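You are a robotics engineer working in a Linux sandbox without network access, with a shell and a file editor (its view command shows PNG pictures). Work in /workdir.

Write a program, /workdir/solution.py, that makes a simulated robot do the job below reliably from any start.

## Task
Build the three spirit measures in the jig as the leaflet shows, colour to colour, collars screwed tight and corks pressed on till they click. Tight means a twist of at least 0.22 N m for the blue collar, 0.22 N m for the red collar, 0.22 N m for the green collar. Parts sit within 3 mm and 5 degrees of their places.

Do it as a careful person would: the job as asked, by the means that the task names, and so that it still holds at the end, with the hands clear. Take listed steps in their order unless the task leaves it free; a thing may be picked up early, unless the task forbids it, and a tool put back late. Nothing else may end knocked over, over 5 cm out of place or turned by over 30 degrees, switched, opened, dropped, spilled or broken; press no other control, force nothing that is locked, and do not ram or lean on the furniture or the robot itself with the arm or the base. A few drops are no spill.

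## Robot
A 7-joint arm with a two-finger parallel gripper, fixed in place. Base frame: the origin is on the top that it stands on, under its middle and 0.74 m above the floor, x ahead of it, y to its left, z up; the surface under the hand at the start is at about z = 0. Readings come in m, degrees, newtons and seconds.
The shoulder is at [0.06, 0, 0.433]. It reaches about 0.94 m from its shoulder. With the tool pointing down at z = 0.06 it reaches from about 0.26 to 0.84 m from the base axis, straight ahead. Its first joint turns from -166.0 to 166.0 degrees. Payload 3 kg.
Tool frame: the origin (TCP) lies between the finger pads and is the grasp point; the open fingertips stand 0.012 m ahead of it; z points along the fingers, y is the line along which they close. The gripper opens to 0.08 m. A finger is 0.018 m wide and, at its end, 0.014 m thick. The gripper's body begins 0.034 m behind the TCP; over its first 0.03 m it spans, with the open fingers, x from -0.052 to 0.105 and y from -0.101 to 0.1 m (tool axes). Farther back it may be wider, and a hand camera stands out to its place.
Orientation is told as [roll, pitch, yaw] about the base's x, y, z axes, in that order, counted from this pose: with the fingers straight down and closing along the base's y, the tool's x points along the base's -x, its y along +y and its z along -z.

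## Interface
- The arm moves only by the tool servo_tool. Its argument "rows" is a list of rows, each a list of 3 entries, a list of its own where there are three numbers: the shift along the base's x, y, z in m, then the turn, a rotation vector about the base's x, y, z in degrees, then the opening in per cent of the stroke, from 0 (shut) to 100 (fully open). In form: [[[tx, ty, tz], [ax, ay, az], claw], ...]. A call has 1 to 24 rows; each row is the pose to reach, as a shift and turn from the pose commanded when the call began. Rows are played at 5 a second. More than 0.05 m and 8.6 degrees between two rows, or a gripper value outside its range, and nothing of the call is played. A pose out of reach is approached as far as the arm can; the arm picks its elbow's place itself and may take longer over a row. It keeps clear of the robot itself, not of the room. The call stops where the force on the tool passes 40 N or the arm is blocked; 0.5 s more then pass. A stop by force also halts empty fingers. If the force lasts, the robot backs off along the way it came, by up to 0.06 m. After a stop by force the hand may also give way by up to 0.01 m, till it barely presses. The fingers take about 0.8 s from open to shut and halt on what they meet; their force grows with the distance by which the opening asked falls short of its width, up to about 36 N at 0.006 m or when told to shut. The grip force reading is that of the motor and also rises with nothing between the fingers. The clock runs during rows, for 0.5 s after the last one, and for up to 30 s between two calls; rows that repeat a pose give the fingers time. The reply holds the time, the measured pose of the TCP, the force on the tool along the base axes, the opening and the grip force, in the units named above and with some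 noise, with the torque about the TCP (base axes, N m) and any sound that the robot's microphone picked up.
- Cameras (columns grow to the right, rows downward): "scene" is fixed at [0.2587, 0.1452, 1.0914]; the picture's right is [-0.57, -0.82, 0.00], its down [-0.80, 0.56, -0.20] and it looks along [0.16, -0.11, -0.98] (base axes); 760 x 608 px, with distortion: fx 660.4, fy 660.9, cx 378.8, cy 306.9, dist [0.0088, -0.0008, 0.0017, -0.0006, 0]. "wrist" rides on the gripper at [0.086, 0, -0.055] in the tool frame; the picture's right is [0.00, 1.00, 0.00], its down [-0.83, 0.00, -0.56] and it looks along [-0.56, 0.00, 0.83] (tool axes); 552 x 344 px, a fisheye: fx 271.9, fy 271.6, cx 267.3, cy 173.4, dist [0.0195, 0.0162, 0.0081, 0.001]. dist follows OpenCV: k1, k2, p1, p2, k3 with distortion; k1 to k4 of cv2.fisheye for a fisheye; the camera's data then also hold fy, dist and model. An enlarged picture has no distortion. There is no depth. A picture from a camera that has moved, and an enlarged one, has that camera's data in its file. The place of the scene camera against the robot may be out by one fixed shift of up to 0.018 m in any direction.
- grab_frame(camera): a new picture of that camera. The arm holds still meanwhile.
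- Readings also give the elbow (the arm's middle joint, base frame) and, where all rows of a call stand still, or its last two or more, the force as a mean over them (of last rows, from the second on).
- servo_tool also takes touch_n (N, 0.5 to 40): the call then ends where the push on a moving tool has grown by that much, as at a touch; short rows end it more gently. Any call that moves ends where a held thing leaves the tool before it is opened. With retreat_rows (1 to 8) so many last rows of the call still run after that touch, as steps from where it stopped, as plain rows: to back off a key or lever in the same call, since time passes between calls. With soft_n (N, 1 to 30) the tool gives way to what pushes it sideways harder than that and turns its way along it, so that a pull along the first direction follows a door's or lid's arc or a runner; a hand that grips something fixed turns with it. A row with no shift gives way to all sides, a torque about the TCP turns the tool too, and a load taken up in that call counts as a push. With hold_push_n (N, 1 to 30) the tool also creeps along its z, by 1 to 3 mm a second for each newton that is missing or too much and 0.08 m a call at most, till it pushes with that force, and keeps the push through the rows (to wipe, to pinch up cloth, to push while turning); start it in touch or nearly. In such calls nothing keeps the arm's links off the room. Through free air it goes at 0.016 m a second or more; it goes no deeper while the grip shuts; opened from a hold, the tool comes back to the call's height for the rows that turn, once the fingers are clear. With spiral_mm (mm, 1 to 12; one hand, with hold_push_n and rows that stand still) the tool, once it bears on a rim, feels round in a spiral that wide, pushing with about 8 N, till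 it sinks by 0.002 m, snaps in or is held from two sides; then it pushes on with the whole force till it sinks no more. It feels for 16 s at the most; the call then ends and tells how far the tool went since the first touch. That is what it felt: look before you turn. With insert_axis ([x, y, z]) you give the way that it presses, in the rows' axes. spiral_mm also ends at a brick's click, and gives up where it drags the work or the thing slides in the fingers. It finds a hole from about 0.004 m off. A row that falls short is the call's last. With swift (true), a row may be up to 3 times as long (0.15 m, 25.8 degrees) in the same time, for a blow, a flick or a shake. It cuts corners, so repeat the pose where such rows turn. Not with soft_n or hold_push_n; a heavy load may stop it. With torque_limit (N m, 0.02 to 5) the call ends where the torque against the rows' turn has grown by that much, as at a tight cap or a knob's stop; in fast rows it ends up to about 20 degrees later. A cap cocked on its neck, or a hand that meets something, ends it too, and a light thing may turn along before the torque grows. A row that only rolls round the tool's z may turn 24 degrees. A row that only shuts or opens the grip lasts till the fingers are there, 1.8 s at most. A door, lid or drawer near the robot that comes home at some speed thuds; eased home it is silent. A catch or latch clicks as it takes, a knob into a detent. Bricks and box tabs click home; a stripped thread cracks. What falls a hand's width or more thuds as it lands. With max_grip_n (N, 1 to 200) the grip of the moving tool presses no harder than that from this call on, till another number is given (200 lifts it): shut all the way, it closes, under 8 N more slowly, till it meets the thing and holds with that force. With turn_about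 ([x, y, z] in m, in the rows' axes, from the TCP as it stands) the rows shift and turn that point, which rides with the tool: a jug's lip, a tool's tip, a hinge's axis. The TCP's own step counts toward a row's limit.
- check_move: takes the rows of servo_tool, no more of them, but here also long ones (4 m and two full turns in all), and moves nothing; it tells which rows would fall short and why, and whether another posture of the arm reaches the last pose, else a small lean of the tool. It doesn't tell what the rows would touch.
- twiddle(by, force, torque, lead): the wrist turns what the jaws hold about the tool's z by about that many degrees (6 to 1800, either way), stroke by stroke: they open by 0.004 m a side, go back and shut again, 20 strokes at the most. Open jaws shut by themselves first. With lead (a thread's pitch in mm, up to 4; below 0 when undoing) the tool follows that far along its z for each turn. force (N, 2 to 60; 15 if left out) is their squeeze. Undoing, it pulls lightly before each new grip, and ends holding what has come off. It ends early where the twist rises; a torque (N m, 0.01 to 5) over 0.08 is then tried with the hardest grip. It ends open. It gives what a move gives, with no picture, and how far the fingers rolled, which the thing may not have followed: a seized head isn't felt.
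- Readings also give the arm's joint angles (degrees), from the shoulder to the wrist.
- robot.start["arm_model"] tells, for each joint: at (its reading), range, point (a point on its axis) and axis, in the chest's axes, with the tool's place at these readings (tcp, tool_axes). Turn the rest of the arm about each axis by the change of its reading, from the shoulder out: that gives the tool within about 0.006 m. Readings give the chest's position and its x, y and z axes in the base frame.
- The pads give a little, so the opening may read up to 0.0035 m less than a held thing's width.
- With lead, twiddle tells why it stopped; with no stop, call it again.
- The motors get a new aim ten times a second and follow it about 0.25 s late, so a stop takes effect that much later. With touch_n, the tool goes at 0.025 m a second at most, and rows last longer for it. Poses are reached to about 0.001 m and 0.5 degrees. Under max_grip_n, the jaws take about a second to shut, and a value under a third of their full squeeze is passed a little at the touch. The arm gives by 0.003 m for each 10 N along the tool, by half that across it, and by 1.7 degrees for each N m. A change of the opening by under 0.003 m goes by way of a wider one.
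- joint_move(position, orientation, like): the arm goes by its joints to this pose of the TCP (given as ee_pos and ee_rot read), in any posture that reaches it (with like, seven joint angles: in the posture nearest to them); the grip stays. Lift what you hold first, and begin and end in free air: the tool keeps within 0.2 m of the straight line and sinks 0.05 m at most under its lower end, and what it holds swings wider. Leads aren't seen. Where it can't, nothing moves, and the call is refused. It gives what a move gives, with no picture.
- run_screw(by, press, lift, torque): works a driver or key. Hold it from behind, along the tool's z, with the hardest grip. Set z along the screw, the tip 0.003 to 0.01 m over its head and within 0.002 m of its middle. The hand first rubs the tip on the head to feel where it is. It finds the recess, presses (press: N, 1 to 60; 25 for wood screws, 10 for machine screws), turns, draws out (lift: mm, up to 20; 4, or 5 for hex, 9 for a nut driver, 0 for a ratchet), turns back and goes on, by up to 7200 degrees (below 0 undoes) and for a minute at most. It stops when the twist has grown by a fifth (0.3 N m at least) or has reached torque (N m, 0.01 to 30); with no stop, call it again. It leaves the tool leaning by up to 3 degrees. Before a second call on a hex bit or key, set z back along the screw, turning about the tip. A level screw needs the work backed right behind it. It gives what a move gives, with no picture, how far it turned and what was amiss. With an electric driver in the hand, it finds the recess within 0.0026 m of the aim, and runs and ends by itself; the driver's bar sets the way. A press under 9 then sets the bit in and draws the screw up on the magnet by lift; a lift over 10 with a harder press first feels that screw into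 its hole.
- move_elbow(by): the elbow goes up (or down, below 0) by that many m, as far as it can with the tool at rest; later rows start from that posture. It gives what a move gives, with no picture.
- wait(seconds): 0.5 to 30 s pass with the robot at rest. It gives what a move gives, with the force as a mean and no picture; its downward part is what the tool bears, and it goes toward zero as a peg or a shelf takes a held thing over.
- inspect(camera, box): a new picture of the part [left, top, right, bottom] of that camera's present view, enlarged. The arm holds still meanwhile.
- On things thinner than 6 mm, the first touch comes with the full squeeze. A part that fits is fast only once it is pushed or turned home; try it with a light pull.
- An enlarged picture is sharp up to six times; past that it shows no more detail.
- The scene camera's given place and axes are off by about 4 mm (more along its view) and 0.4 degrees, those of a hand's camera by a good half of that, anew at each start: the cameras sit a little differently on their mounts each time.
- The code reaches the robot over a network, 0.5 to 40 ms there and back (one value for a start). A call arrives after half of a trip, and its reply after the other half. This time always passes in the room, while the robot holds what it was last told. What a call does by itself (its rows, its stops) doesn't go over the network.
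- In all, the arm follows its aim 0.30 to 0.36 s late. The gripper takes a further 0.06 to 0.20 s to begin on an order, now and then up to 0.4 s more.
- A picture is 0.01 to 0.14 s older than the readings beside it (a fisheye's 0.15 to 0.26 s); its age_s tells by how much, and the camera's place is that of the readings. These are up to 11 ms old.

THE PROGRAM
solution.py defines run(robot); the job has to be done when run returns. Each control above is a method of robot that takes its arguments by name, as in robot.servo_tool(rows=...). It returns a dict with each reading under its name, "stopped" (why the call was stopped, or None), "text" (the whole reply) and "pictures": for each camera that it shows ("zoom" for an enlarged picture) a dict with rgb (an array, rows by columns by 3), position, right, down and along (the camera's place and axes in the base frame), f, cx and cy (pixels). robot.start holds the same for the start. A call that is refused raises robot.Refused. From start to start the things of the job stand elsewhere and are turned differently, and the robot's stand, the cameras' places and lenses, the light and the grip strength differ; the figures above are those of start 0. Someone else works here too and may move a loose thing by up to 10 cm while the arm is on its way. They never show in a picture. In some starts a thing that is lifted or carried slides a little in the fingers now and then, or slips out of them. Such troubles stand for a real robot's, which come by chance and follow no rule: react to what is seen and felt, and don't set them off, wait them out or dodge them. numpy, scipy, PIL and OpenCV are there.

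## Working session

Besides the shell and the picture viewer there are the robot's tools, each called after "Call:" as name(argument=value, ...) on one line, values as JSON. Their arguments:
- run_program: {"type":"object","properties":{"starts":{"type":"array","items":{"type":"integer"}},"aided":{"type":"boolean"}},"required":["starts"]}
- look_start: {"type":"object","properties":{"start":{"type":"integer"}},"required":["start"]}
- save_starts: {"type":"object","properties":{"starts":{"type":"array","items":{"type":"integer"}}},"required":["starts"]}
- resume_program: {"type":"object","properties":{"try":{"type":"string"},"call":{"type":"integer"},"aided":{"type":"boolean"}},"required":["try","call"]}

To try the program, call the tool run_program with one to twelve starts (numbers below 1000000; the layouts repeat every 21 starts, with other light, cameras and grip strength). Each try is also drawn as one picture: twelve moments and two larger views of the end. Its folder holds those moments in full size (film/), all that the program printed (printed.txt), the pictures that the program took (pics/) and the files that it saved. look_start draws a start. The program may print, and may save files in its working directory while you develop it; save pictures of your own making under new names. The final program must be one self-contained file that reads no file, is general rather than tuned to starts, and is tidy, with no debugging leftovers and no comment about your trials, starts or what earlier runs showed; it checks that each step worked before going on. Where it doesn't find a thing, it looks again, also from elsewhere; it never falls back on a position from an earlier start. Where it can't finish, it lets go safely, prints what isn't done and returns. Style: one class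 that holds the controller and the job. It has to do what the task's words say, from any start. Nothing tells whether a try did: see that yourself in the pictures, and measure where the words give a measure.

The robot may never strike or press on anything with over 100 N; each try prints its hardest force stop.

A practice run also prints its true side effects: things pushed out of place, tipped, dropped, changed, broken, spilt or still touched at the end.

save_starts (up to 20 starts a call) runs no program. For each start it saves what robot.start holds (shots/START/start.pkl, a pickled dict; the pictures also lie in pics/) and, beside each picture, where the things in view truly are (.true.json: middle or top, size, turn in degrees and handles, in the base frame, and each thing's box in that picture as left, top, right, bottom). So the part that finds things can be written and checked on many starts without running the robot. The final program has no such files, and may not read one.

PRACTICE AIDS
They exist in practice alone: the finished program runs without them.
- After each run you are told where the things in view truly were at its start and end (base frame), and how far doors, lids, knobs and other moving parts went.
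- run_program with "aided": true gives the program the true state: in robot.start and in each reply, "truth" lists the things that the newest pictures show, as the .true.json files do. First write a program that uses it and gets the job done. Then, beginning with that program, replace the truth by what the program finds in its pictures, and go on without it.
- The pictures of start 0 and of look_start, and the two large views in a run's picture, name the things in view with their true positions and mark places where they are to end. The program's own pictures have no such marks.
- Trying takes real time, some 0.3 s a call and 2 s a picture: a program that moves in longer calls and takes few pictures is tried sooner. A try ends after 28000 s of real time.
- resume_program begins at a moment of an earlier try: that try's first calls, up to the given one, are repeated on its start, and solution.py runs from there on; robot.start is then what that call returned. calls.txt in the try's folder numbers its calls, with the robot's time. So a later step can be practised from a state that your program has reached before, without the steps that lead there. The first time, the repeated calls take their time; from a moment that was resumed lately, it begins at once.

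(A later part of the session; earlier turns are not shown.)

View /tmp/m1.png

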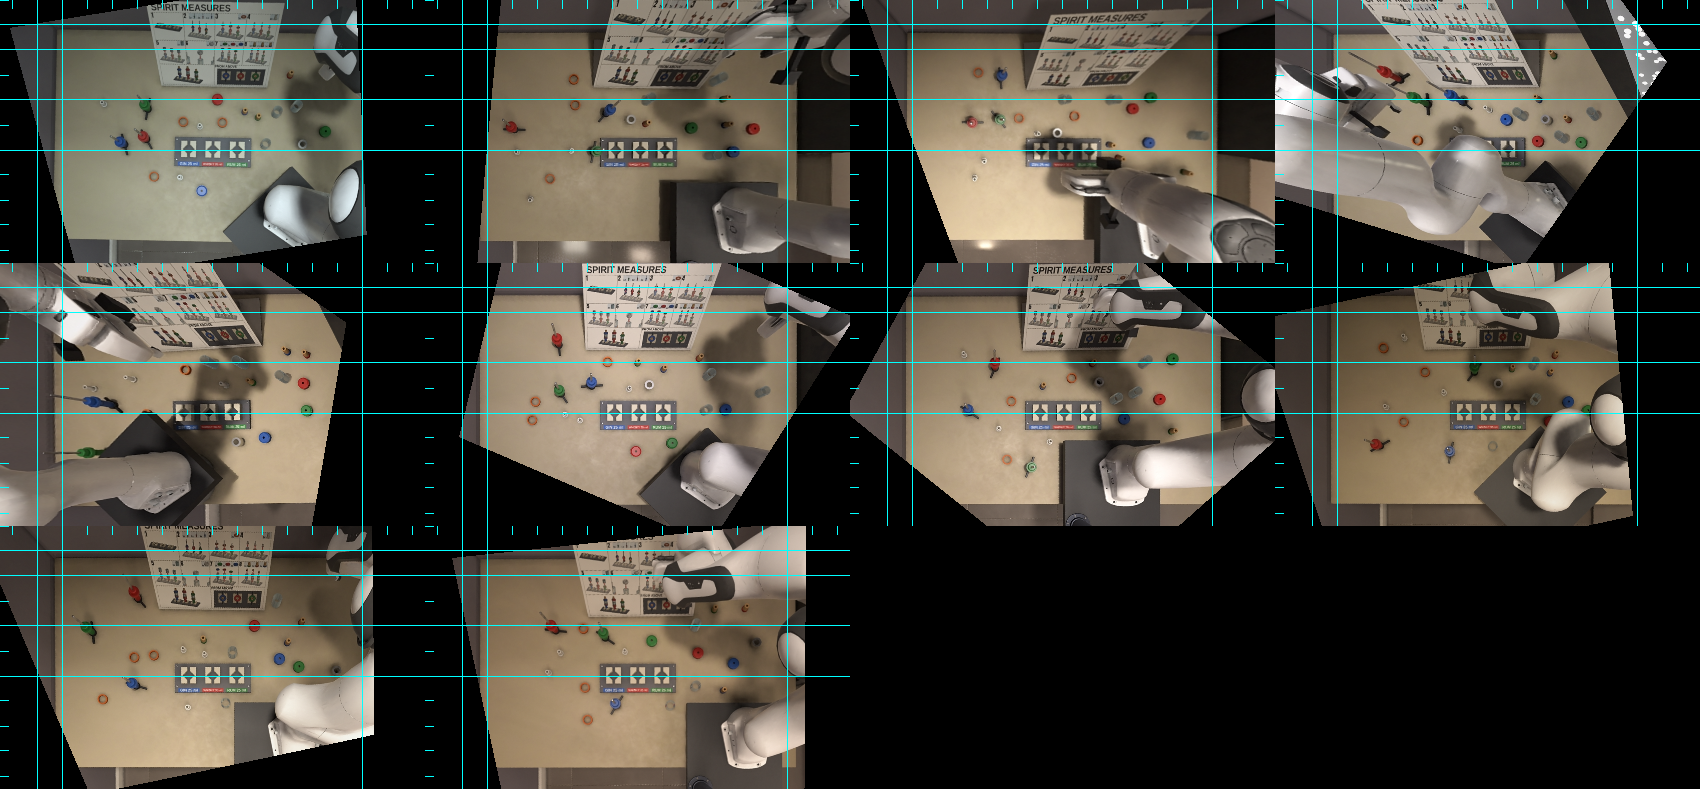

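View /tmp/m2.png

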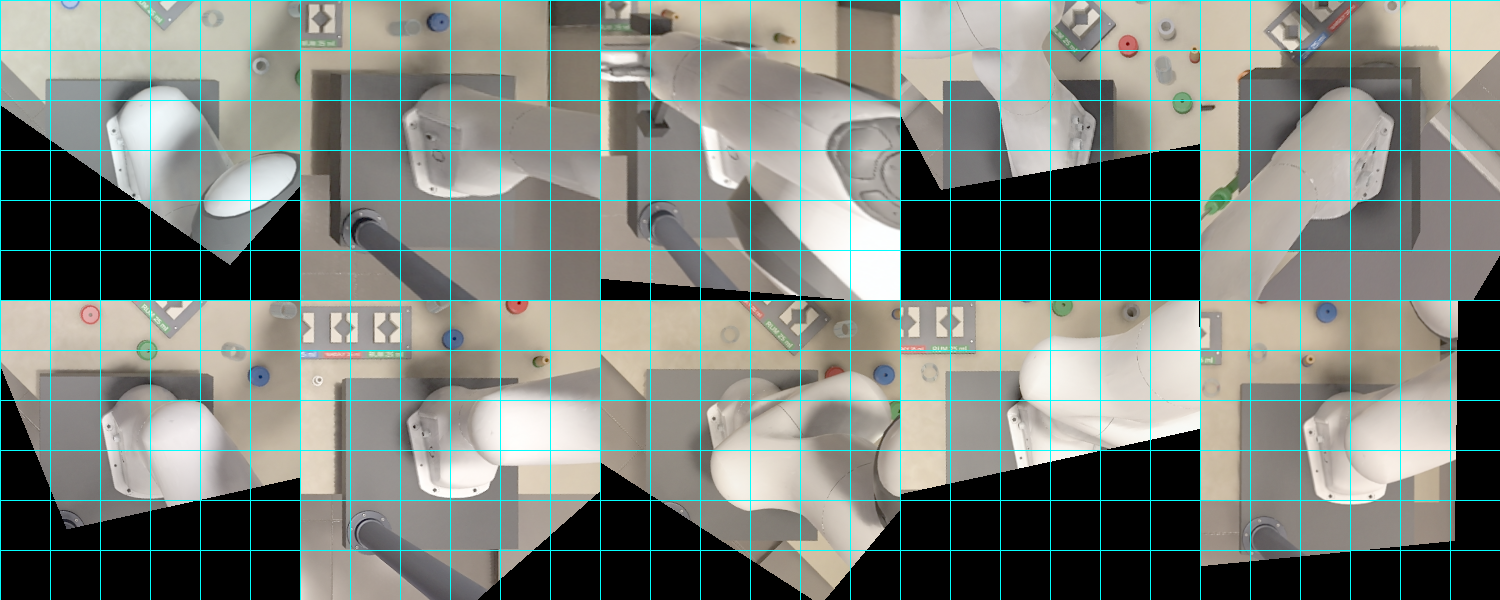

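```bash
cd /workdir; ls; ls dev runs; wc -l dev/*.py; cat dev/vis0.py
```

```text
dev
pics
runs
shots
solution.py
start0
dev:
base0.py
base1.py
base2.py
jigba.py
jigs.pkl
kin.py
kin_body.py
prof.py
run1.py
t1.py
t2.py
util.py
vis0.py

runs:
002_start0
003_start4
004_start6
005_start0
006_start0
007_start9
008_start0
009_start0
010_start0
011_start0
012_start0
013_start0
   47 dev/base0.py
   20 dev/base1.py
   67 dev/base2.py
   31 dev/jigba.py
   44 dev/kin.py
   31 dev/kin_body.py
   17 dev/prof.py
    8 dev/run1.py
   28 dev/t1.py
   44 dev/t2.py
   40 dev/util.py
  200 dev/vis0.py
  577 total
from types import SimpleNamespace as NS
import cv2
import numpy as np
from scipy.spatial.transform import Rotation
MM = 1e-3
UP = np.array([0.0, 0.0, 1.0])
def turn(vector): return Rotation.from_rotvec(vector).as_matrix()
def about_z(degrees): return turn(UP * np.radians(degrees))
def unit(v): return v / (np.linalg.norm(v, axis=-1, keepdims=True) + 1e-12)

def make_view(picture):
    rgb = picture["rgb"].astype(np.float32)
    return NS(eye=np.array(picture["position"], float),
              axes=np.column_stack([picture[k] for k in ("right", "down", "along")]).astype(float),
              focal=np.array([picture["f"], picture.get("fy", picture["f"])]),
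              centre=np.array([picture["cx"], picture["cy"]]),
              model=picture.get("model"), dist=picture.get("dist"), size=np.array(rgb.shape[1::-1]),
              rgb=rgb, tone=cv2.GaussianBlur(np.log(rgb + 30), (0, 0), 0.8), hand=None)

def remounted(view, mount):
    return NS(**{**vars(view), "eye": view.eye + view.axes @ mount[:3], "axes": view.axes @ turn(mount[3:])})

def project(view, points):
    x, y, z = np.moveaxis((points - view.eye) @ view.axes, -1, 0)
    k = view.dist
    if view.model == "fisheye":
        r = np.hypot(x, y) + 1e-12
        angle = np.arctan2(r, z)
        s = angle ** 2
        scale = angle * (1 + s * (k[0] + s * (k[1] + s * (k[2] + s * k[3])))) / r
        a, b = x * scale, y * scale
    else:
        a, b = x / np.maximum(z, 1e-4), y / np.maximum(z, 1e-4)
        if view.model:
            s = np.minimum(a * a + b * b, 4)
            scale = 1 + s * (k[0] + s * (k[1] + s * k[4]))
            a, b = (a * scale + 2 * k[2] * a * b + k[3] * (s + 2 * a * a),
                    b * scale + 2 * k[3] * a * b + k[2] * (s + 2 * b * b))
    return np.stack([a, b], -1) * view.focal + view.centre

def in_frame(view, uv, border=2):
    return np.all((uv > border) & (uv < view.size - 1 - border), axis=-1)

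def sample(image, uv):
    flat = uv.reshape(-1, uv.shape[-2], 2).astype(np.float32)
    values = cv2.remap(image, flat, None, cv2.INTER_LINEAR, borderMode=cv2.BORDER_REPLICATE)
    return values.reshape(uv.shape[:-1] + image.shape[2:])

def behind_boxes(points, eye, boxes):
    hidden = np.zeros(points.shape[:-1], bool)
    inverse = 1 / (eye - points + 1e-12)
    for low, high in boxes:
        a, b = (low - points) * inverse, (high - points) * inverse
        enter, leave = np.minimum(a, b).max(-1), np.maximum(a, b).min(-1)
        hidden |= (enter < leave) & (leave > 0) & (enter < 1)
    return hidden

def finger_boxes(width):
    boxes = [np.array([[-24, -102, -100], [24, 102, -33]]) * MM]
    for side in (-1, 1):
        for inner, outer, back, front, half in ((0, 16, -11, 12.5, 10), (3, 24, -22, -6, 11), (6, 30, -40, -18, 12)):
            ys = sorted(side * (width / 2 + y * MM) for y in (inner, outer))
            boxes.append(np.array([[-half * MM, ys[0], back * MM], [half * MM, ys[1], front * MM]]))
    return boxes

def behind_hand(view, points):
    if view.hand is None:
        return np.zeros(points.shape[:-1], bool)
    p, R, width = view.hand
    return behind_boxes((points - p) @ R, (view.eye - p) @ R, finger_boxes(width))

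def make_shape(profile=None, boxes=(), marks=(), clear=False):
    shape = NS(profile=None, boxes=[np.array(b, float) * MM for b in boxes], clear=clear)
    lines = [np.array(m, float) * MM for m in marks]
    for box in shape.boxes:
        for axis in range(3):
            for i in (0, 1):
                for j in (0, 1):
                    line = box.copy()
                    line[:, (axis + 1) % 3], line[:, (axis + 2) % 3] = box[i, (axis + 1) % 3], box[j, (axis + 2) % 3]
                    lines.append(line)
    shape.lines = lines
    if profile is not None:
        shape.profile = np.array(profile, float) * MM
        raster = np.zeros((1800, 260), np.uint8)
        cv2.fillPoly(raster, [np.round(np.array(profile) * 10 + 10).astype(np.int32)], 1)
        shape.solid = cv2.erode(raster, np.ones((5, 5), np.uint8)).astype(bool)
    return shape

def behind_shape(shape, points, eye):
    hidden = behind_boxes(points, eye, [b + np.array([[1], [-1]]) * 0.1 * MM for b in shape.boxes])
    if shape.profile is not None and not shape.clear:
        steps = np.cumsum(np.linspace(0.5, 3, 60)) * MM
        rays = points[:, None] + unit(eye - points)[:, None] * steps[:, None]
        r = np.clip(np.hypot(rays[..., 0], rays[..., 1]) * 1e4 + 10.5, 13, 259).astype(int)
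        z = np.clip(rays[..., 2] * 1e4 + 10.5, 0, 1799).astype(int)
        hidden |= shape.solid[z, r].any(axis=1)
    return hidden

def outline(shape, eye, spacing):
    lines, points, tangents, ids = list(shape.lines), [], [], []
    if shape.profile is not None:
        bearing, distance = np.arctan2(eye[1], eye[0]), np.hypot(eye[0], eye[1]) + 1e-9
        for (r0, z0), (r1, z1) in zip(shape.profile, np.roll(shape.profile, -1, axis=0)):
            if r0 > 0:
                a = np.linspace(0, 2 * np.pi, int(2 * np.pi * r0 / spacing) + 4, endpoint=False)
                points.append(np.column_stack([r0 * np.cos(a), r0 * np.sin(a), z0 + 0 * a]))
                tangents.append(np.column_stack([-np.sin(a), np.cos(a), 0 * a]))
            if z1 - z0 > 2.5 * MM and r0 > 0:
                cosine = (r0 + (eye[2] - z0) * (r1 - r0) / (z1 - z0)) / distance
                if abs(cosine) < 1:
                    for a in bearing + np.array([1, -1]) * np.arccos(cosine):
                        lines.append(np.array([[r * np.cos(a), r * np.sin(a), z] for r, z in ((r0, z0), (r1, z1))]))
    for start, end in lines:
        n = max(1, int(np.linalg.norm(end - start) / spacing))
        points.append(start + (end - start) * ((np.arange(n) + 0.5) / n)[:, None])
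        tangents.append(np.tile(unit(end - start), (n, 1)))
    ids = np.concatenate([np.full(len(p), i) for i, p in enumerate(points)])
    points, tangents = np.vstack(points), np.vstack(tangents)
    seen = ~behind_shape(shape, points, eye)
    outline.ids = ids[seen]
    return points[seen], tangents[seen]

def edges_in_view(view, shape, p, R, spacing, others=()):
    points, tangents = outline(shape, (view.eye - p) @ R, spacing)
    world = points @ R.T + p
    uv = project(view, world)
    along = project(view, world + tangents @ R.T * 1e-4) - uv
    seen = in_frame(view, uv) & ~behind_hand(view, world)
    for other, q, S in others:
        seen &= ~behind_shape(other, (world - q) @ S, (view.eye - q) @ S)
    edges_in_view.ids = outline.ids[seen]
    return points[seen], uv[seen], unit(along[seen])[:, ::-1] * [1, -1]

def edge_offsets(view, uv, normals, reach):
    offsets = np.arange(-reach - 1, reach + 1.01, 0.5)
    line = uv[:, None] + normals[:, None] * offsets[:, None]
    sideways = normals[:, None, ::-1] * [1, -1]
    tones = sum(sample(view.tone, line + s * sideways) for s in (-1.5, 0, 1.5)) / 3
    slope = np.linalg.norm(tones[:, 2:] - tones[:, :-2], axis=-1)
    left, middle, right = slope[:, :-2], slope[:, 1:-1], slope[:, 2:]
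    offsets = offsets[2:-2]
    merit = np.where((middle >= left) & (middle > right), middle / (middle + 0.06), 0) * np.exp(-0.5 * (offsets / reach) ** 2)
    rows, best = np.arange(len(uv)), merit.argmax(axis=1)
    l, m, r = left[rows, best], middle[rows, best], right[rows, best]
    found = offsets[best] + 0.25 * np.clip((r - l) / (2 * m - l - r + 1e-9), -1, 1)
    return found, np.where(merit[rows, best] > 0, m * m / (m * m + 0.025 ** 2), 0)

def fit_pose(views, shape, p, R, sigma, reaches=(10, 6, 4, 3, 2.5, 2.5), spacing=1.2 * MM, others=()):
    """sigma: 3 shifts, 3 turns (base axes), optionally 6 for the mount"""
    sigma = np.array(sigma, float)
    free = np.flatnonzero(sigma > 0)
    def placed(x):
        x = np.r_[x * sigma, np.zeros(12 - len(x))]
        return p + x[:3], turn(x[3:6]) @ R, x[6:]
    def pixels(x, seen):
        q, S, mount = placed(x)
        return np.concatenate([np.sum(project(remounted(v, mount), pts @ S.T + q) * n, axis=1) for v, pts, n in seen])
    x = np.zeros(len(sigma))
    for reach in reaches:
        q, S, mount = placed(x)
        seen, gaps, weights = [], [], []
        for view in views:
            points, uv, normals = edges_in_view(remounted(view, mount), shape, q, S, spacing, others)
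            if len(points):
                gap, weight = edge_offsets(view, uv, normals, reach)
                seen.append((view, points, normals)); gaps.append(gap); weights.append(weight)
        if not seen:
            return NS(p=p, R=R, mount=np.zeros(6), support=0.0, count=0)
        gap, weight, now = np.concatenate(gaps), np.concatenate(weights), pixels(x, seen)
        J = np.column_stack([(pixels(x + 0.01 * np.eye(len(x))[i], seen) - now) / 0.01 for i in free])
        step = np.zeros(len(free))
        for _ in range(5):
            w = weight / (1 + ((gap - J @ step) / (0.25 * reach)) ** 2) ** 2 * 0.1
            step = np.linalg.solve(J.T @ (J * w[:, None]) + np.eye(len(free)), J.T @ (w * gap) - x[free])
        x[free] += step
    q, S, mount = placed(x)
    return NS(p=q, R=S, mount=mount, support=float(np.mean(weight * (np.abs(gap - J @ step) < 1.5))), count=len(gap), rms=float(np.median(np.abs(gap - J @ step))))

def body_profile(top):
    return [(0,0),(15,0),(15,9),(11.4,9),(11.4,40),(20,48),(20,58),(14.25,58),(14.25,72),(12.3,74),(3.6,74),(3.6,top-1.3),(2.4,top),(0,top)]
BARS=[[(-4,15,0.5),(4,44,8)],[(-4,-44,0.5),(4,-15,8)]]
SHAPES={'body':make_shape(body_profile(149),BARS),'tall body':make_shape(body_profile(164),BARS),
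 'seal':make_shape([(15,0),(19.5,0),(19.5,8),(15,8)]),
 'plunger':make_shape([(4.4,0),(11.4,0),(11.4,4),(7.4,4),(7.4,26),(4.4,26)]),
 'tube':make_shape([(15.1,0),(18,0),(18,44),(15.1,44)],clear=True),
 'spacer':make_shape([(10.8,0),(14.3,0),(14.3,6),(18,6),(18,21),(10.8,21)]),
 'collar':make_shape([(4.35,0),(21.7,0),(21.7,11),(17,14),(4.35,14)]),
 'cork':make_shape([(4.4,0),(12.5,0),(12.5,8),(10.5,8),(9.2,30),(4.4,30)])}
def jig_shape(x0=-64.5,x1=48.3,hy=150.5,t=7.5,pitch=94,bx=32,by=29,h=21.3,l0=-63.9,l1=-47.9,ly=42.8):
    boxes=[[(x0,-hy,0),(x1,hy,t)]]; marks=[]
    for y in(-pitch,0,pitch):
        boxes+=[[(-bx,y-by,t),(bx,y+by,h)]]
        marks+=[[(l1,y-ly,t),(l1,y+ly,t)],[(l0,y-ly,t),(l1,y-ly,t)],[(l0,y+ly,t),(l1,y+ly,t)]]
    return make_shape(None,boxes,marks)
def draw(view,shape,p,R,spacing=1.2*MM,scale=1,im=None,others=()):
    _,uv,n=edges_in_view(view,shape,p,R,spacing,others)
    if im is None: im=cv2.resize(view.rgb.astype(np.uint8),None,fx=scale,fy=scale)
    for u in uv: cv2.circle(im,tuple(np.round((u+0.5)*scale-0.5).astype(int)),0,(255,255,0),-1)
    return im
```

```bash
cd /workdir; cat dev/util.py dev/kin_body.py dev/base0.py dev/base1.py dev/base2.py dev/t2.py
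```

```text
import pickle, json, numpy as np, cv2, glob, os
from scipy.spatial.transform import Rotation as Rot
R0=np.diag([-1.,1,-1])
def tool_R(rot): return Rot.from_euler('xyz',rot,degrees=True).as_matrix()@R0
def start(i): return pickle.load(open(f'/workdir/shots/{i}/start.pkl','rb'))
def truth(i):
    out=[]
    for c in('scene','wrist'):
        for t in json.load(open(f'/workdir/shots/{i}/pics/000_{c}.true.json'))['things']:
            if not any(o['centre']==t['centre'] for o in out): out.append(t)
    return out
def loadpic(path):
    path=path.replace('.png','').replace('.json','')
    p=json.load(open(path+'.json')); p['rgb']=cv2.imread(path+'.png')[:,:,::-1].copy()
    for k in('position','right','down','along'): p[k]=np.array(p[k])
    return p
def project(p,P):
    P=np.asarray(P,float); d=P-p['position']
    x=d@p['right'];y=d@p['down'];z=d@p['along']
    fy=p.get('fy',p['f']); m=p.get('model')
    if m=='fisheye':
        r=np.hypot(x,y)+1e-12; th=np.arctan2(r,z); k=p['dist']; t2=th*th
        s=th*(1+t2*(k[0]+t2*(k[1]+t2*(k[2]+t2*k[3]))))/r; a=x*s;b=y*s
    else:
        z=np.maximum(z,1e-6);a=x/z;b=y/z
        if m:
            k=p['dist'];r2=np.minimum(a*a+b*b,4);s=1+r2*(k[0]+r2*(k[1]+r2*k[4]))
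            a,b=a*s+2*k[2]*a*b+k[3]*(r2+2*a*a), b*s+k[2]*(r2+2*b*b)+2*k[3]*a*b
    return np.stack([p['f']*a+p['cx'],fy*b+p['cy']],-1)
def ortho(p,x0,x1,y0,y1,z=0,res=0.002):
    xs=np.arange(x1,x0,-res); ys=np.arange(y1,y0,-res)
    X,Y=np.meshgrid(xs,ys,indexing='ij')
    uv=project(p,np.stack([X,Y,X*0+z],-1)).astype(np.float32)
    return cv2.remap(p['rgb'],uv[...,0],uv[...,1],cv2.INTER_LINEAR)
def save(name,rgb): cv2.imwrite(name,np.ascontiguousarray(rgb[:,:,::-1]))
def tile(ims,n):
    h=max(i.shape[0] for i in ims);w=max(i.shape[1] for i in ims)
    ims=[cv2.copyMakeBorder(i,0,h-i.shape[0],0,w-i.shape[1],0) for i in ims]
    while len(ims)%n: ims.append(ims[0]*0)
    return np.vstack([np.hstack(ims[i:i+n]) for i in range(0,len(ims),n)])
LO=np.array([-164,-99,-164,6,-164,-33,-209.]);HI=np.array([164,99,164,174,164,179,119.])
def rx(a): c,s=np.cos(a),np.sin(a); return np.array([[1,0,0],[0,c,-s],[0,s,c]])
def ry(a): c,s=np.cos(a),np.sin(a); return np.array([[c,0,s],[0,1,0],[-s,0,c]])
def rz(a): c,s=np.cos(a),np.sin(a); return np.array([[c,-s,0],[s,c,0],[0,0,1]])
SH=np.array([0.06,0,0.433])
def fk(q):
    q=np.radians(q)
    R3=rz(q[0])@ry(q[1])@rz(q[2]); E=SH+R3@[0.0825,0,0.316]
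    R4=R3@ry(q[3]); W=E+R4@[-0.0825,0,0.384]
    R6=R4@rz(q[4])@ry(q[5]); F=W+R6@[-0.088,0,0]
    R7=R6@rz(q[6]); return F+R7@[0,0,0.207],R7,E,W
def ik(p,R,q7):
    "all solutions for given q7"
    R6=R@rz(-np.radians(q7)); W=p-0.207*R[:,2]+0.088*R6[:,0]
    d=W-SH; L=np.linalg.norm(d); a=np.hypot(.0825,.316); b=np.hypot(.0825,.384)
    c=(L*L-a*a-b*b)/(2*a*b)
    if abs(c)>1: return []
    q4=np.arccos(c)+np.arctan2(.0825,.316)+np.arctan2(.0825,.384)
    v=ry(-q4)@[.0825,0,.316]+[-.0825,0,.384]
    u=R6.T@d; rho=np.hypot(u[0],u[2])
    if abs(v[2])>rho: return []
    out=[]
    for sg in(1,-1):
        q6=np.arctan2(-u[0],u[2])+sg*np.arccos(v[2]/rho)
        q6=(q6+np.pi/2)%(2*np.pi)-np.pi/2
        t=ry(q6)@u; q5=np.arctan2(-t[1]*np.sign(v[0]),t[0]*np.sign(v[0]))
        R3=R6@ry(-q6)@rz(-q5)@ry(-q4)
        for s2 in(1,-1):
            q2=s2*np.arccos(np.clip(R3[2,2],-1,1)); q1=np.arctan2(s2*R3[1,2],s2*R3[0,2]); q3=np.arctan2(s2*R3[2,1],-s2*R3[2,0])
            out.append(np.r_[np.degrees([q1,q2,q3,q4,q5,q6]),q7])
    return out
import numpy as np, cv2, time
from scipy.spatial.transform import Rotation as Rot
R0=np.diag([-1.,1,-1])
def Rz(a): return Rot.from_euler('z',a,degrees=True).as_matrix()
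def Ry(a): return Rot.from_euler('y',a,degrees=True).as_matrix()
def pose(yaw,tilt=0): return Rz(yaw)@Ry(tilt)@R0
class B:
    def __init__(s,robot):
        s.robot=robot; s.claw=min(100,robot.start['gripper_width']/0.08*100); s.note(robot.start)
    def note(s,r):
        if 'ee_pos' in r:
            s.r=r; s.p=np.array(r['ee_pos']); s.R=Rot.from_euler('xyz',r['ee_rot'],degrees=True).as_matrix()@R0
        return r
    def move(s,p=None,R=None,claw=None,step=0.04,astep=8,hold=0,**kw):
        p=s.p if p is None else np.array(p,float); R=s.R if R is None else R
        if claw is not None: s.claw=claw
        while True:
            d=p-s.p; w=Rot.from_matrix(R@s.R.T).as_rotvec(degrees=True)
            n=max(1,int(np.ceil(max(np.linalg.norm(d)/step,np.linalg.norm(w)/astep))))
            m=min(n,24-hold)
            rows=[[list(map(float,d*k/n)),list(map(float,w*k/n)),s.claw] for k in range(1,m+1)]
            if m==n: rows+=[rows[-1]]*hold
            r=s.note(s.robot.servo_tool(rows=rows,**kw))
            if r['stopped']: print('STOP',r['stopped'])
            if m==n or r['stopped']: return r
    def grip(s,claw,**kw):
        s.claw=claw
        return s.note(s.robot.servo_tool(rows=[[[0,0,0],[0,0,0],claw]]*2,**kw))
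    def zoom_at(s,cam,pic,P,k):
        d=np.array(P)-pic['position'];x=d@pic['right'];y=d@pic['down'];z=d@pic['along']
        if pic['model']=='fisheye':
            r=np.hypot(x,y);th=np.arctan2(r,z);q=th*(1+0.0195*th**2+0.0162*th**4)/r
        else: q=1/z
        u=pic['cx']+pic['f']*x*q;v=pic['cy']+pic['fy']*y*q
        h,w=pic['rgb'].shape[:2]
        r=s.robot.inspect(camera=cam,box=[int(max(0,u-w/k/2)),int(max(0,v-h/k/2)),int(min(w,u+w/k/2)),int(min(h,v+h/k/2))])
        return r['pictures']['zoom']
    def wcam(s):
        if not hasattr(s,'w0'): s.w0=(s.robot.grab_frame(camera='wrist')['pictures']['wrist'],s.r)
        w=dict(s.w0[0]); st=s.w0[1]
        Rs=Rot.from_euler('xyz',st['ee_rot'],degrees=True).as_matrix()@R0
        M=s.R@Rs.T
        w['position']=s.p+M@(w['position']-np.array(st['ee_pos']))
        for k in('right','down','along'): w[k]=M@w[k]
        return w
    def show(s,tag=''):
        r=s.r; print(tag,'t',r['t'],r['ee_pos'],r['ee_rot'],'F',r['contact_force'],'T',r['torque'],'w',r['gripper_width'],r['grip_force'],r.get('stopped'))
def best_ik(p,R,near=None):
    best=None
    for q7 in range(-205,119,5):
        for q in ik(np.array(p,float),R,q7):
            m=np.minimum(q-LO,HI-q)
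            if m.min()<3: continue
            c=np.sum(np.maximum(0,20-m)**2)/100+(q[2]/60)**2+(q[0]/200)**2+(0.5 if abs(q[4])>90 else 0)
            if best is None or c<best[0]: best=(c,q)
    return None if best is None else best[1]
def jm(b,p,R,q=None):
    q=best_ik(p,R) if q is None else q
    e=Rot.from_matrix(R@R0.T).as_euler('xyz',degrees=True)
    r=b.note(b.robot.joint_move(position=list(map(float,p)),orientation=list(map(float,e)),like=list(map(float,q))))
    print('jm want',np.round(q).astype(int),'got',r['joint angles'],'t',r['t'],'err',np.round(b.p-p,4),r['stopped'])
    return r
def view(P,az,tilt,d,off=0):
    "tool pose with P at distance d, off degrees below the optical axis"
    R=pose(az,-tilt); a=np.radians(34.1+off)
    ray=R@np.array([-np.sin(a),0,np.cos(a)])
    return np.array(P)-ray*d-R@np.array([0.086,0,-0.055]),R
MOUNT=np.r_[np.array([-0.85,2.03,0.80])*MM,np.radians([0.29,0.053,-0.38])]
JIG=jig_shape(-63.75,49.3,150.5,7.25,94,32,28.9,20.9,-61.2,-47.9,42.4)
JP=np.array([0.3983,0.02555,0]); JY=-45.2
def shoot(b,P,k):
    v=remounted(make_view(b.zoom_at('wrist',b.wcam(),P,k)),MOUNT); v.hand=(b.p.copy(),b.R.copy(),b.r['gripper_width']); return v
cnt=[0]
def fit(b,v,name,p,R,sig,tag='',**k):
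    f=fit_pose([v],SHAPES[name],np.array(p,float),R,sig,reaches=(25,16,10,6,4,3,2.5),**k)
    cnt[0]+=1; cv2.imwrite(f'fit{cnt[0]:02d}_{name}.png',draw(v,SHAPES[name],f.p,f.R)[:,:,::-1])
    print('  fit',cnt[0],tag,name,np.round(f.p*1000,2),'d',np.round((f.p-p)*1000,2),'rot',np.round(Rot.from_matrix(f.R).as_rotvec(degrees=True),2),'sup %.2f'%f.support)
    return f
def pick(b,name,xy,h,gz,yaw,R=np.eye(3),k=3):
    P=np.r_[xy,0]; z=b.p[2]
    b.move([xy[0],xy[1],z],pose(yaw),claw=80); b.move([xy[0],xy[1],h+0.04],hold=2)
    f=fit(b,shoot(b,P+[0,0,min(h/2,0.04)],k),name,P,R,[.003,.003,0,0,0,.05 if 'body' in name else 0],'table')
    b.move(f.p+[0,0,h+0.02]); b.move(f.p+[0,0,gz],step=0.02,hold=1); b.show('down')
    b.grip(0); b.show('shut')
    off=b.R.T@(f.p-b.p); Rr=b.R.T@f.R
    b.move(b.p+[0,0,0.03],hold=2); b.show('lift')
    return off,Rr
def inhand(b,name,off,Rr,h,k=2.2):
    p=b.p+b.R@off
    f=fit(b,shoot(b,p+[0,0,min(h/2,0.04)],k),name,p,b.R@Rr,[.002,.002,.002,.05,.05,.05 if 'body' in name else 0],'hand')
    return b.R.T@(f.p-b.p),b.R.T@f.R
def thread(b,name,xy,h,gz,yaw,S,low):
    off,Rr=pick(b,name,xy,h,gz,yaw)
    top=S[2]+0.164
    b.move([b.p[0],b.p[1],top+0.015+gz]); b.move([S[0],S[1],b.p[2]],pose(-45),hold=2)
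    off,Rr=inhand(b,name,off,Rr,h)
    f=fit(b,shoot(b,S+[0,0,0.08],2.5),'tall body',S,about_z(JY+90),[.001,.001,.001,.01,.01,0],'stack')
    t=f.p+f.R@[0,0,0.164]
    b.move(t+[0,0,0.004]-b.R@off,hold=1); b.show('over')
    b.move(np.r_[(t-b.R@off)[:2],low],step=0.005,touch_n=3); b.show('in')
    return off
def check(b,name,S,z):
    b.move([S[0],S[1],S[2]+0.20],hold=2)
    fit(b,shoot(b,S+[0,0,z+0.01],3.5),name,S+[0,0,z],np.eye(3),[.001,.001,.003,.05,.05,0],'seated')
def settle(b,T,tol=0.0004):
    log=[]
    for i in range(15):
        e=T-b.p; log.append(round(float(np.hypot(*e[:2])*1e3),1))
        if np.hypot(*e[:2])<tol and abs(e[2])<0.001: break
        b.move(b.p+0.5*e,hold=1)
    print('  settle',log)
def thread(b,name,xy,h,gz,yaw,S,low,jyaw=-45):
    off,Rr=pick(b,name,xy,h,gz,yaw)
    top=S[2]+0.164
    b.move([b.p[0],b.p[1],top+0.015+gz]); b.move([S[0],S[1],b.p[2]],pose(jyaw),hold=2)
    off,Rr=inhand(b,name,off,Rr,h)
    f=fit(b,shoot(b,S+[0,0,0.08],2.5),'tall body',S,about_z(JY+90),[.001,.001,.001,.01,.01,0],'stack')
    t=f.p+f.R@[0,0,0.164]
    b.move(t+[0,0,0.004]-b.R@off,hold=1); settle(b,t+[0,0,0.004]-b.R@off); b.show('over')
    T=np.r_[(t-b.R@off)[:2],low]
    b.move(T,step=0.005,touch_n=5); b.show('in')
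    if not b.r['stopped']: settle(b,T)
    print('  part z',(b.p+b.R@off-S)*1e3)
    return off
def pick(b,name,xy,h,gz,yaw,R=np.eye(3),k=3):
    P=np.r_[xy,0]; z=b.p[2]
    b.move([xy[0],xy[1],z],pose(yaw),claw=80); b.move([xy[0],xy[1],h+0.04],hold=2)
    f=fit(b,shoot(b,P+[0,0,min(h/2,0.04)],k),name,P,R,[.003,.003,0,0,0,.05 if 'body' in name else 0],'table')
    b.move(f.p+[0,0,gz],step=0.02,hold=1); settle(b,f.p+[0,0,gz],0.0007); b.show('down')
    b.grip(0); b.show('shut')
    off=b.R.T@(f.p-b.p); Rr=b.R.T@f.R
    b.move(b.p+[0,0,0.03],hold=2)
    return off,Rr
def extra(r): print('   >>',[l for l in r['text'].split('\n') if not l.startswith(('t:','ee_','contact','torque:','grip','joint','elbow','chest'))])
from util import *
from vis0 import *
import util
from vis0 import project as proj
def plan_view(view,xs,ys,z,img=None):
    X,Y=np.meshgrid(xs,ys,indexing='ij'); P=np.stack([X,Y,X*0+z],-1); uv=proj(view,P)
    return sample(view.rgb if img is None else img,uv), in_frame(view,uv)&((P-view.eye)@view.axes[:,2]>0)
def jig_template(yaw,res):
    g=np.arange(-0.17,0.1701,res); X,Y=np.meshgrid(g,g,indexing='ij'); c,s=np.cos(np.radians(yaw)),np.sin(np.radians(yaw))
    x,y=(c*X+s*Y)*1e3,(-s*X+c*Y)*1e3
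    T=np.zeros(X.shape+(3,),np.float32); T[:]=(170,160,130); mask=(x>-75)&(x<60)&(abs(y)<160)
    T[(x>-64)&(x<49)&(abs(y)<150)]=(75,78,85)
    for k,col in zip((94,0,-94),((80,110,190),(180,70,65),(80,150,80))):
        T[(abs(x)<32)&(abs(y-k)<29)&(abs(y-k)>5)&(abs(x)+abs(y-k)>22)]=(190,188,165)
        T[(x>-62)&(x<-48)&(abs(y-k)<42)]=col
    return T,mask
def feat(rgb):
    L=np.log(rgb+30); l=L.mean(-1,keepdims=True); F=l+2*(L-l)
    return cv2.GaussianBlur(F,(0,0),0.7)-cv2.GaussianBlur(F,(0,0),6)
def find_jig(v):
    res=0.004; xs=np.arange(-0.3,0.9,res); ys=np.arange(-0.8,0.9,res)
    im,ok=plan_view(v,xs,ys,0.015); F=feat(im)*ok[...,None]; best=[]
    for yaw in range(-180,180,4):
        T,m=jig_template(yaw,res); T=(feat(T)*m[...,None]).astype(np.float32)
        num=cv2.matchTemplate(F.astype(np.float32),T,cv2.TM_CCORR); en=cv2.matchTemplate((F**2).sum(-1).astype(np.float32),m.astype(np.float32),cv2.TM_CCORR)
        S=num/np.sqrt(np.maximum(en,0)+5)/np.linalg.norm(T); i,j=np.unravel_index(S.argmax(),S.shape)
        best.append((S[i,j],xs[i]+0.17,ys[j]+0.17,yaw))
    return max(best)
if __name__=='__main__':
  JIG=jig_shape(-63.75,49.3,150.5,7.8,94,32,28.9,21.3,-61.2,-47.9,42.4)
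  ims=[];pl=[];J={}
  for i in range(10):
    v=make_view(start(i)['pictures']['scene']); s,x,y,yaw=find_jig(v)
    f=fit_pose([v],JIG,np.array([x,y,0]),about_z(yaw),[.005,.005,0,0,0,.05],reaches=(4,3,2.5),spacing=2*MM); yaw=Rot.from_matrix(f.R).as_rotvec(degrees=True)[2]
    print(i,round(s,2),np.round(f.p,3),round(yaw,1),round(f.support,2),'r',[round(float(np.hypot(*(f.p+f.R@[0,k,0]-[0.06,0,0])[:2])),3) for k in(.094,0,-.094)]); J[i]=(f.p,yaw)
    res=0.004;X,Y=np.meshgrid(np.arange(0.6,-0.45,-res),np.arange(0.85,-0.85,-res),indexing='ij'); P=np.stack([X,Y,X*0],-1)@f.R.T+f.p; uv=proj(v,P)
    o=(sample(v.rgb,uv)*in_frame(v,uv)[...,None]).astype(np.uint8).copy()
    for k in range(-4,7): cv2.line(o,(0,int((0.6-k/10)/res)),(8 if k not in(0,4,5,2) else 500,int((0.6-k/10)/res)),(0,255,255),1)
    for k in range(-8,9): cv2.line(o,(int((0.85-k/10)/res),0),(int((0.85-k/10)/res),8 if k not in (6,7,-6) else 500),(0,255,255),1)
    ims.append(o)
    im,ok=plan_view(v,np.arange(0.3,-0.3,-0.002),np.arange(0.3,-0.3,-0.002),0.1); im=(np.sqrt(im/255)*255*ok[...,None]).astype(np.uint8).copy()
    for k in range(0,300,50): cv2.line(im,(k,0),(k,300),(0,255,255),1); cv2.line(im,(0,k),(300,k),(0,255,255),1)
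    pl.append(im)
  save('/tmp/m1.png',tile(ims,4)); save('/tmp/m2.png',tile(pl,5)); pickle.dump(J,open('jigs.pkl','wb'))
```

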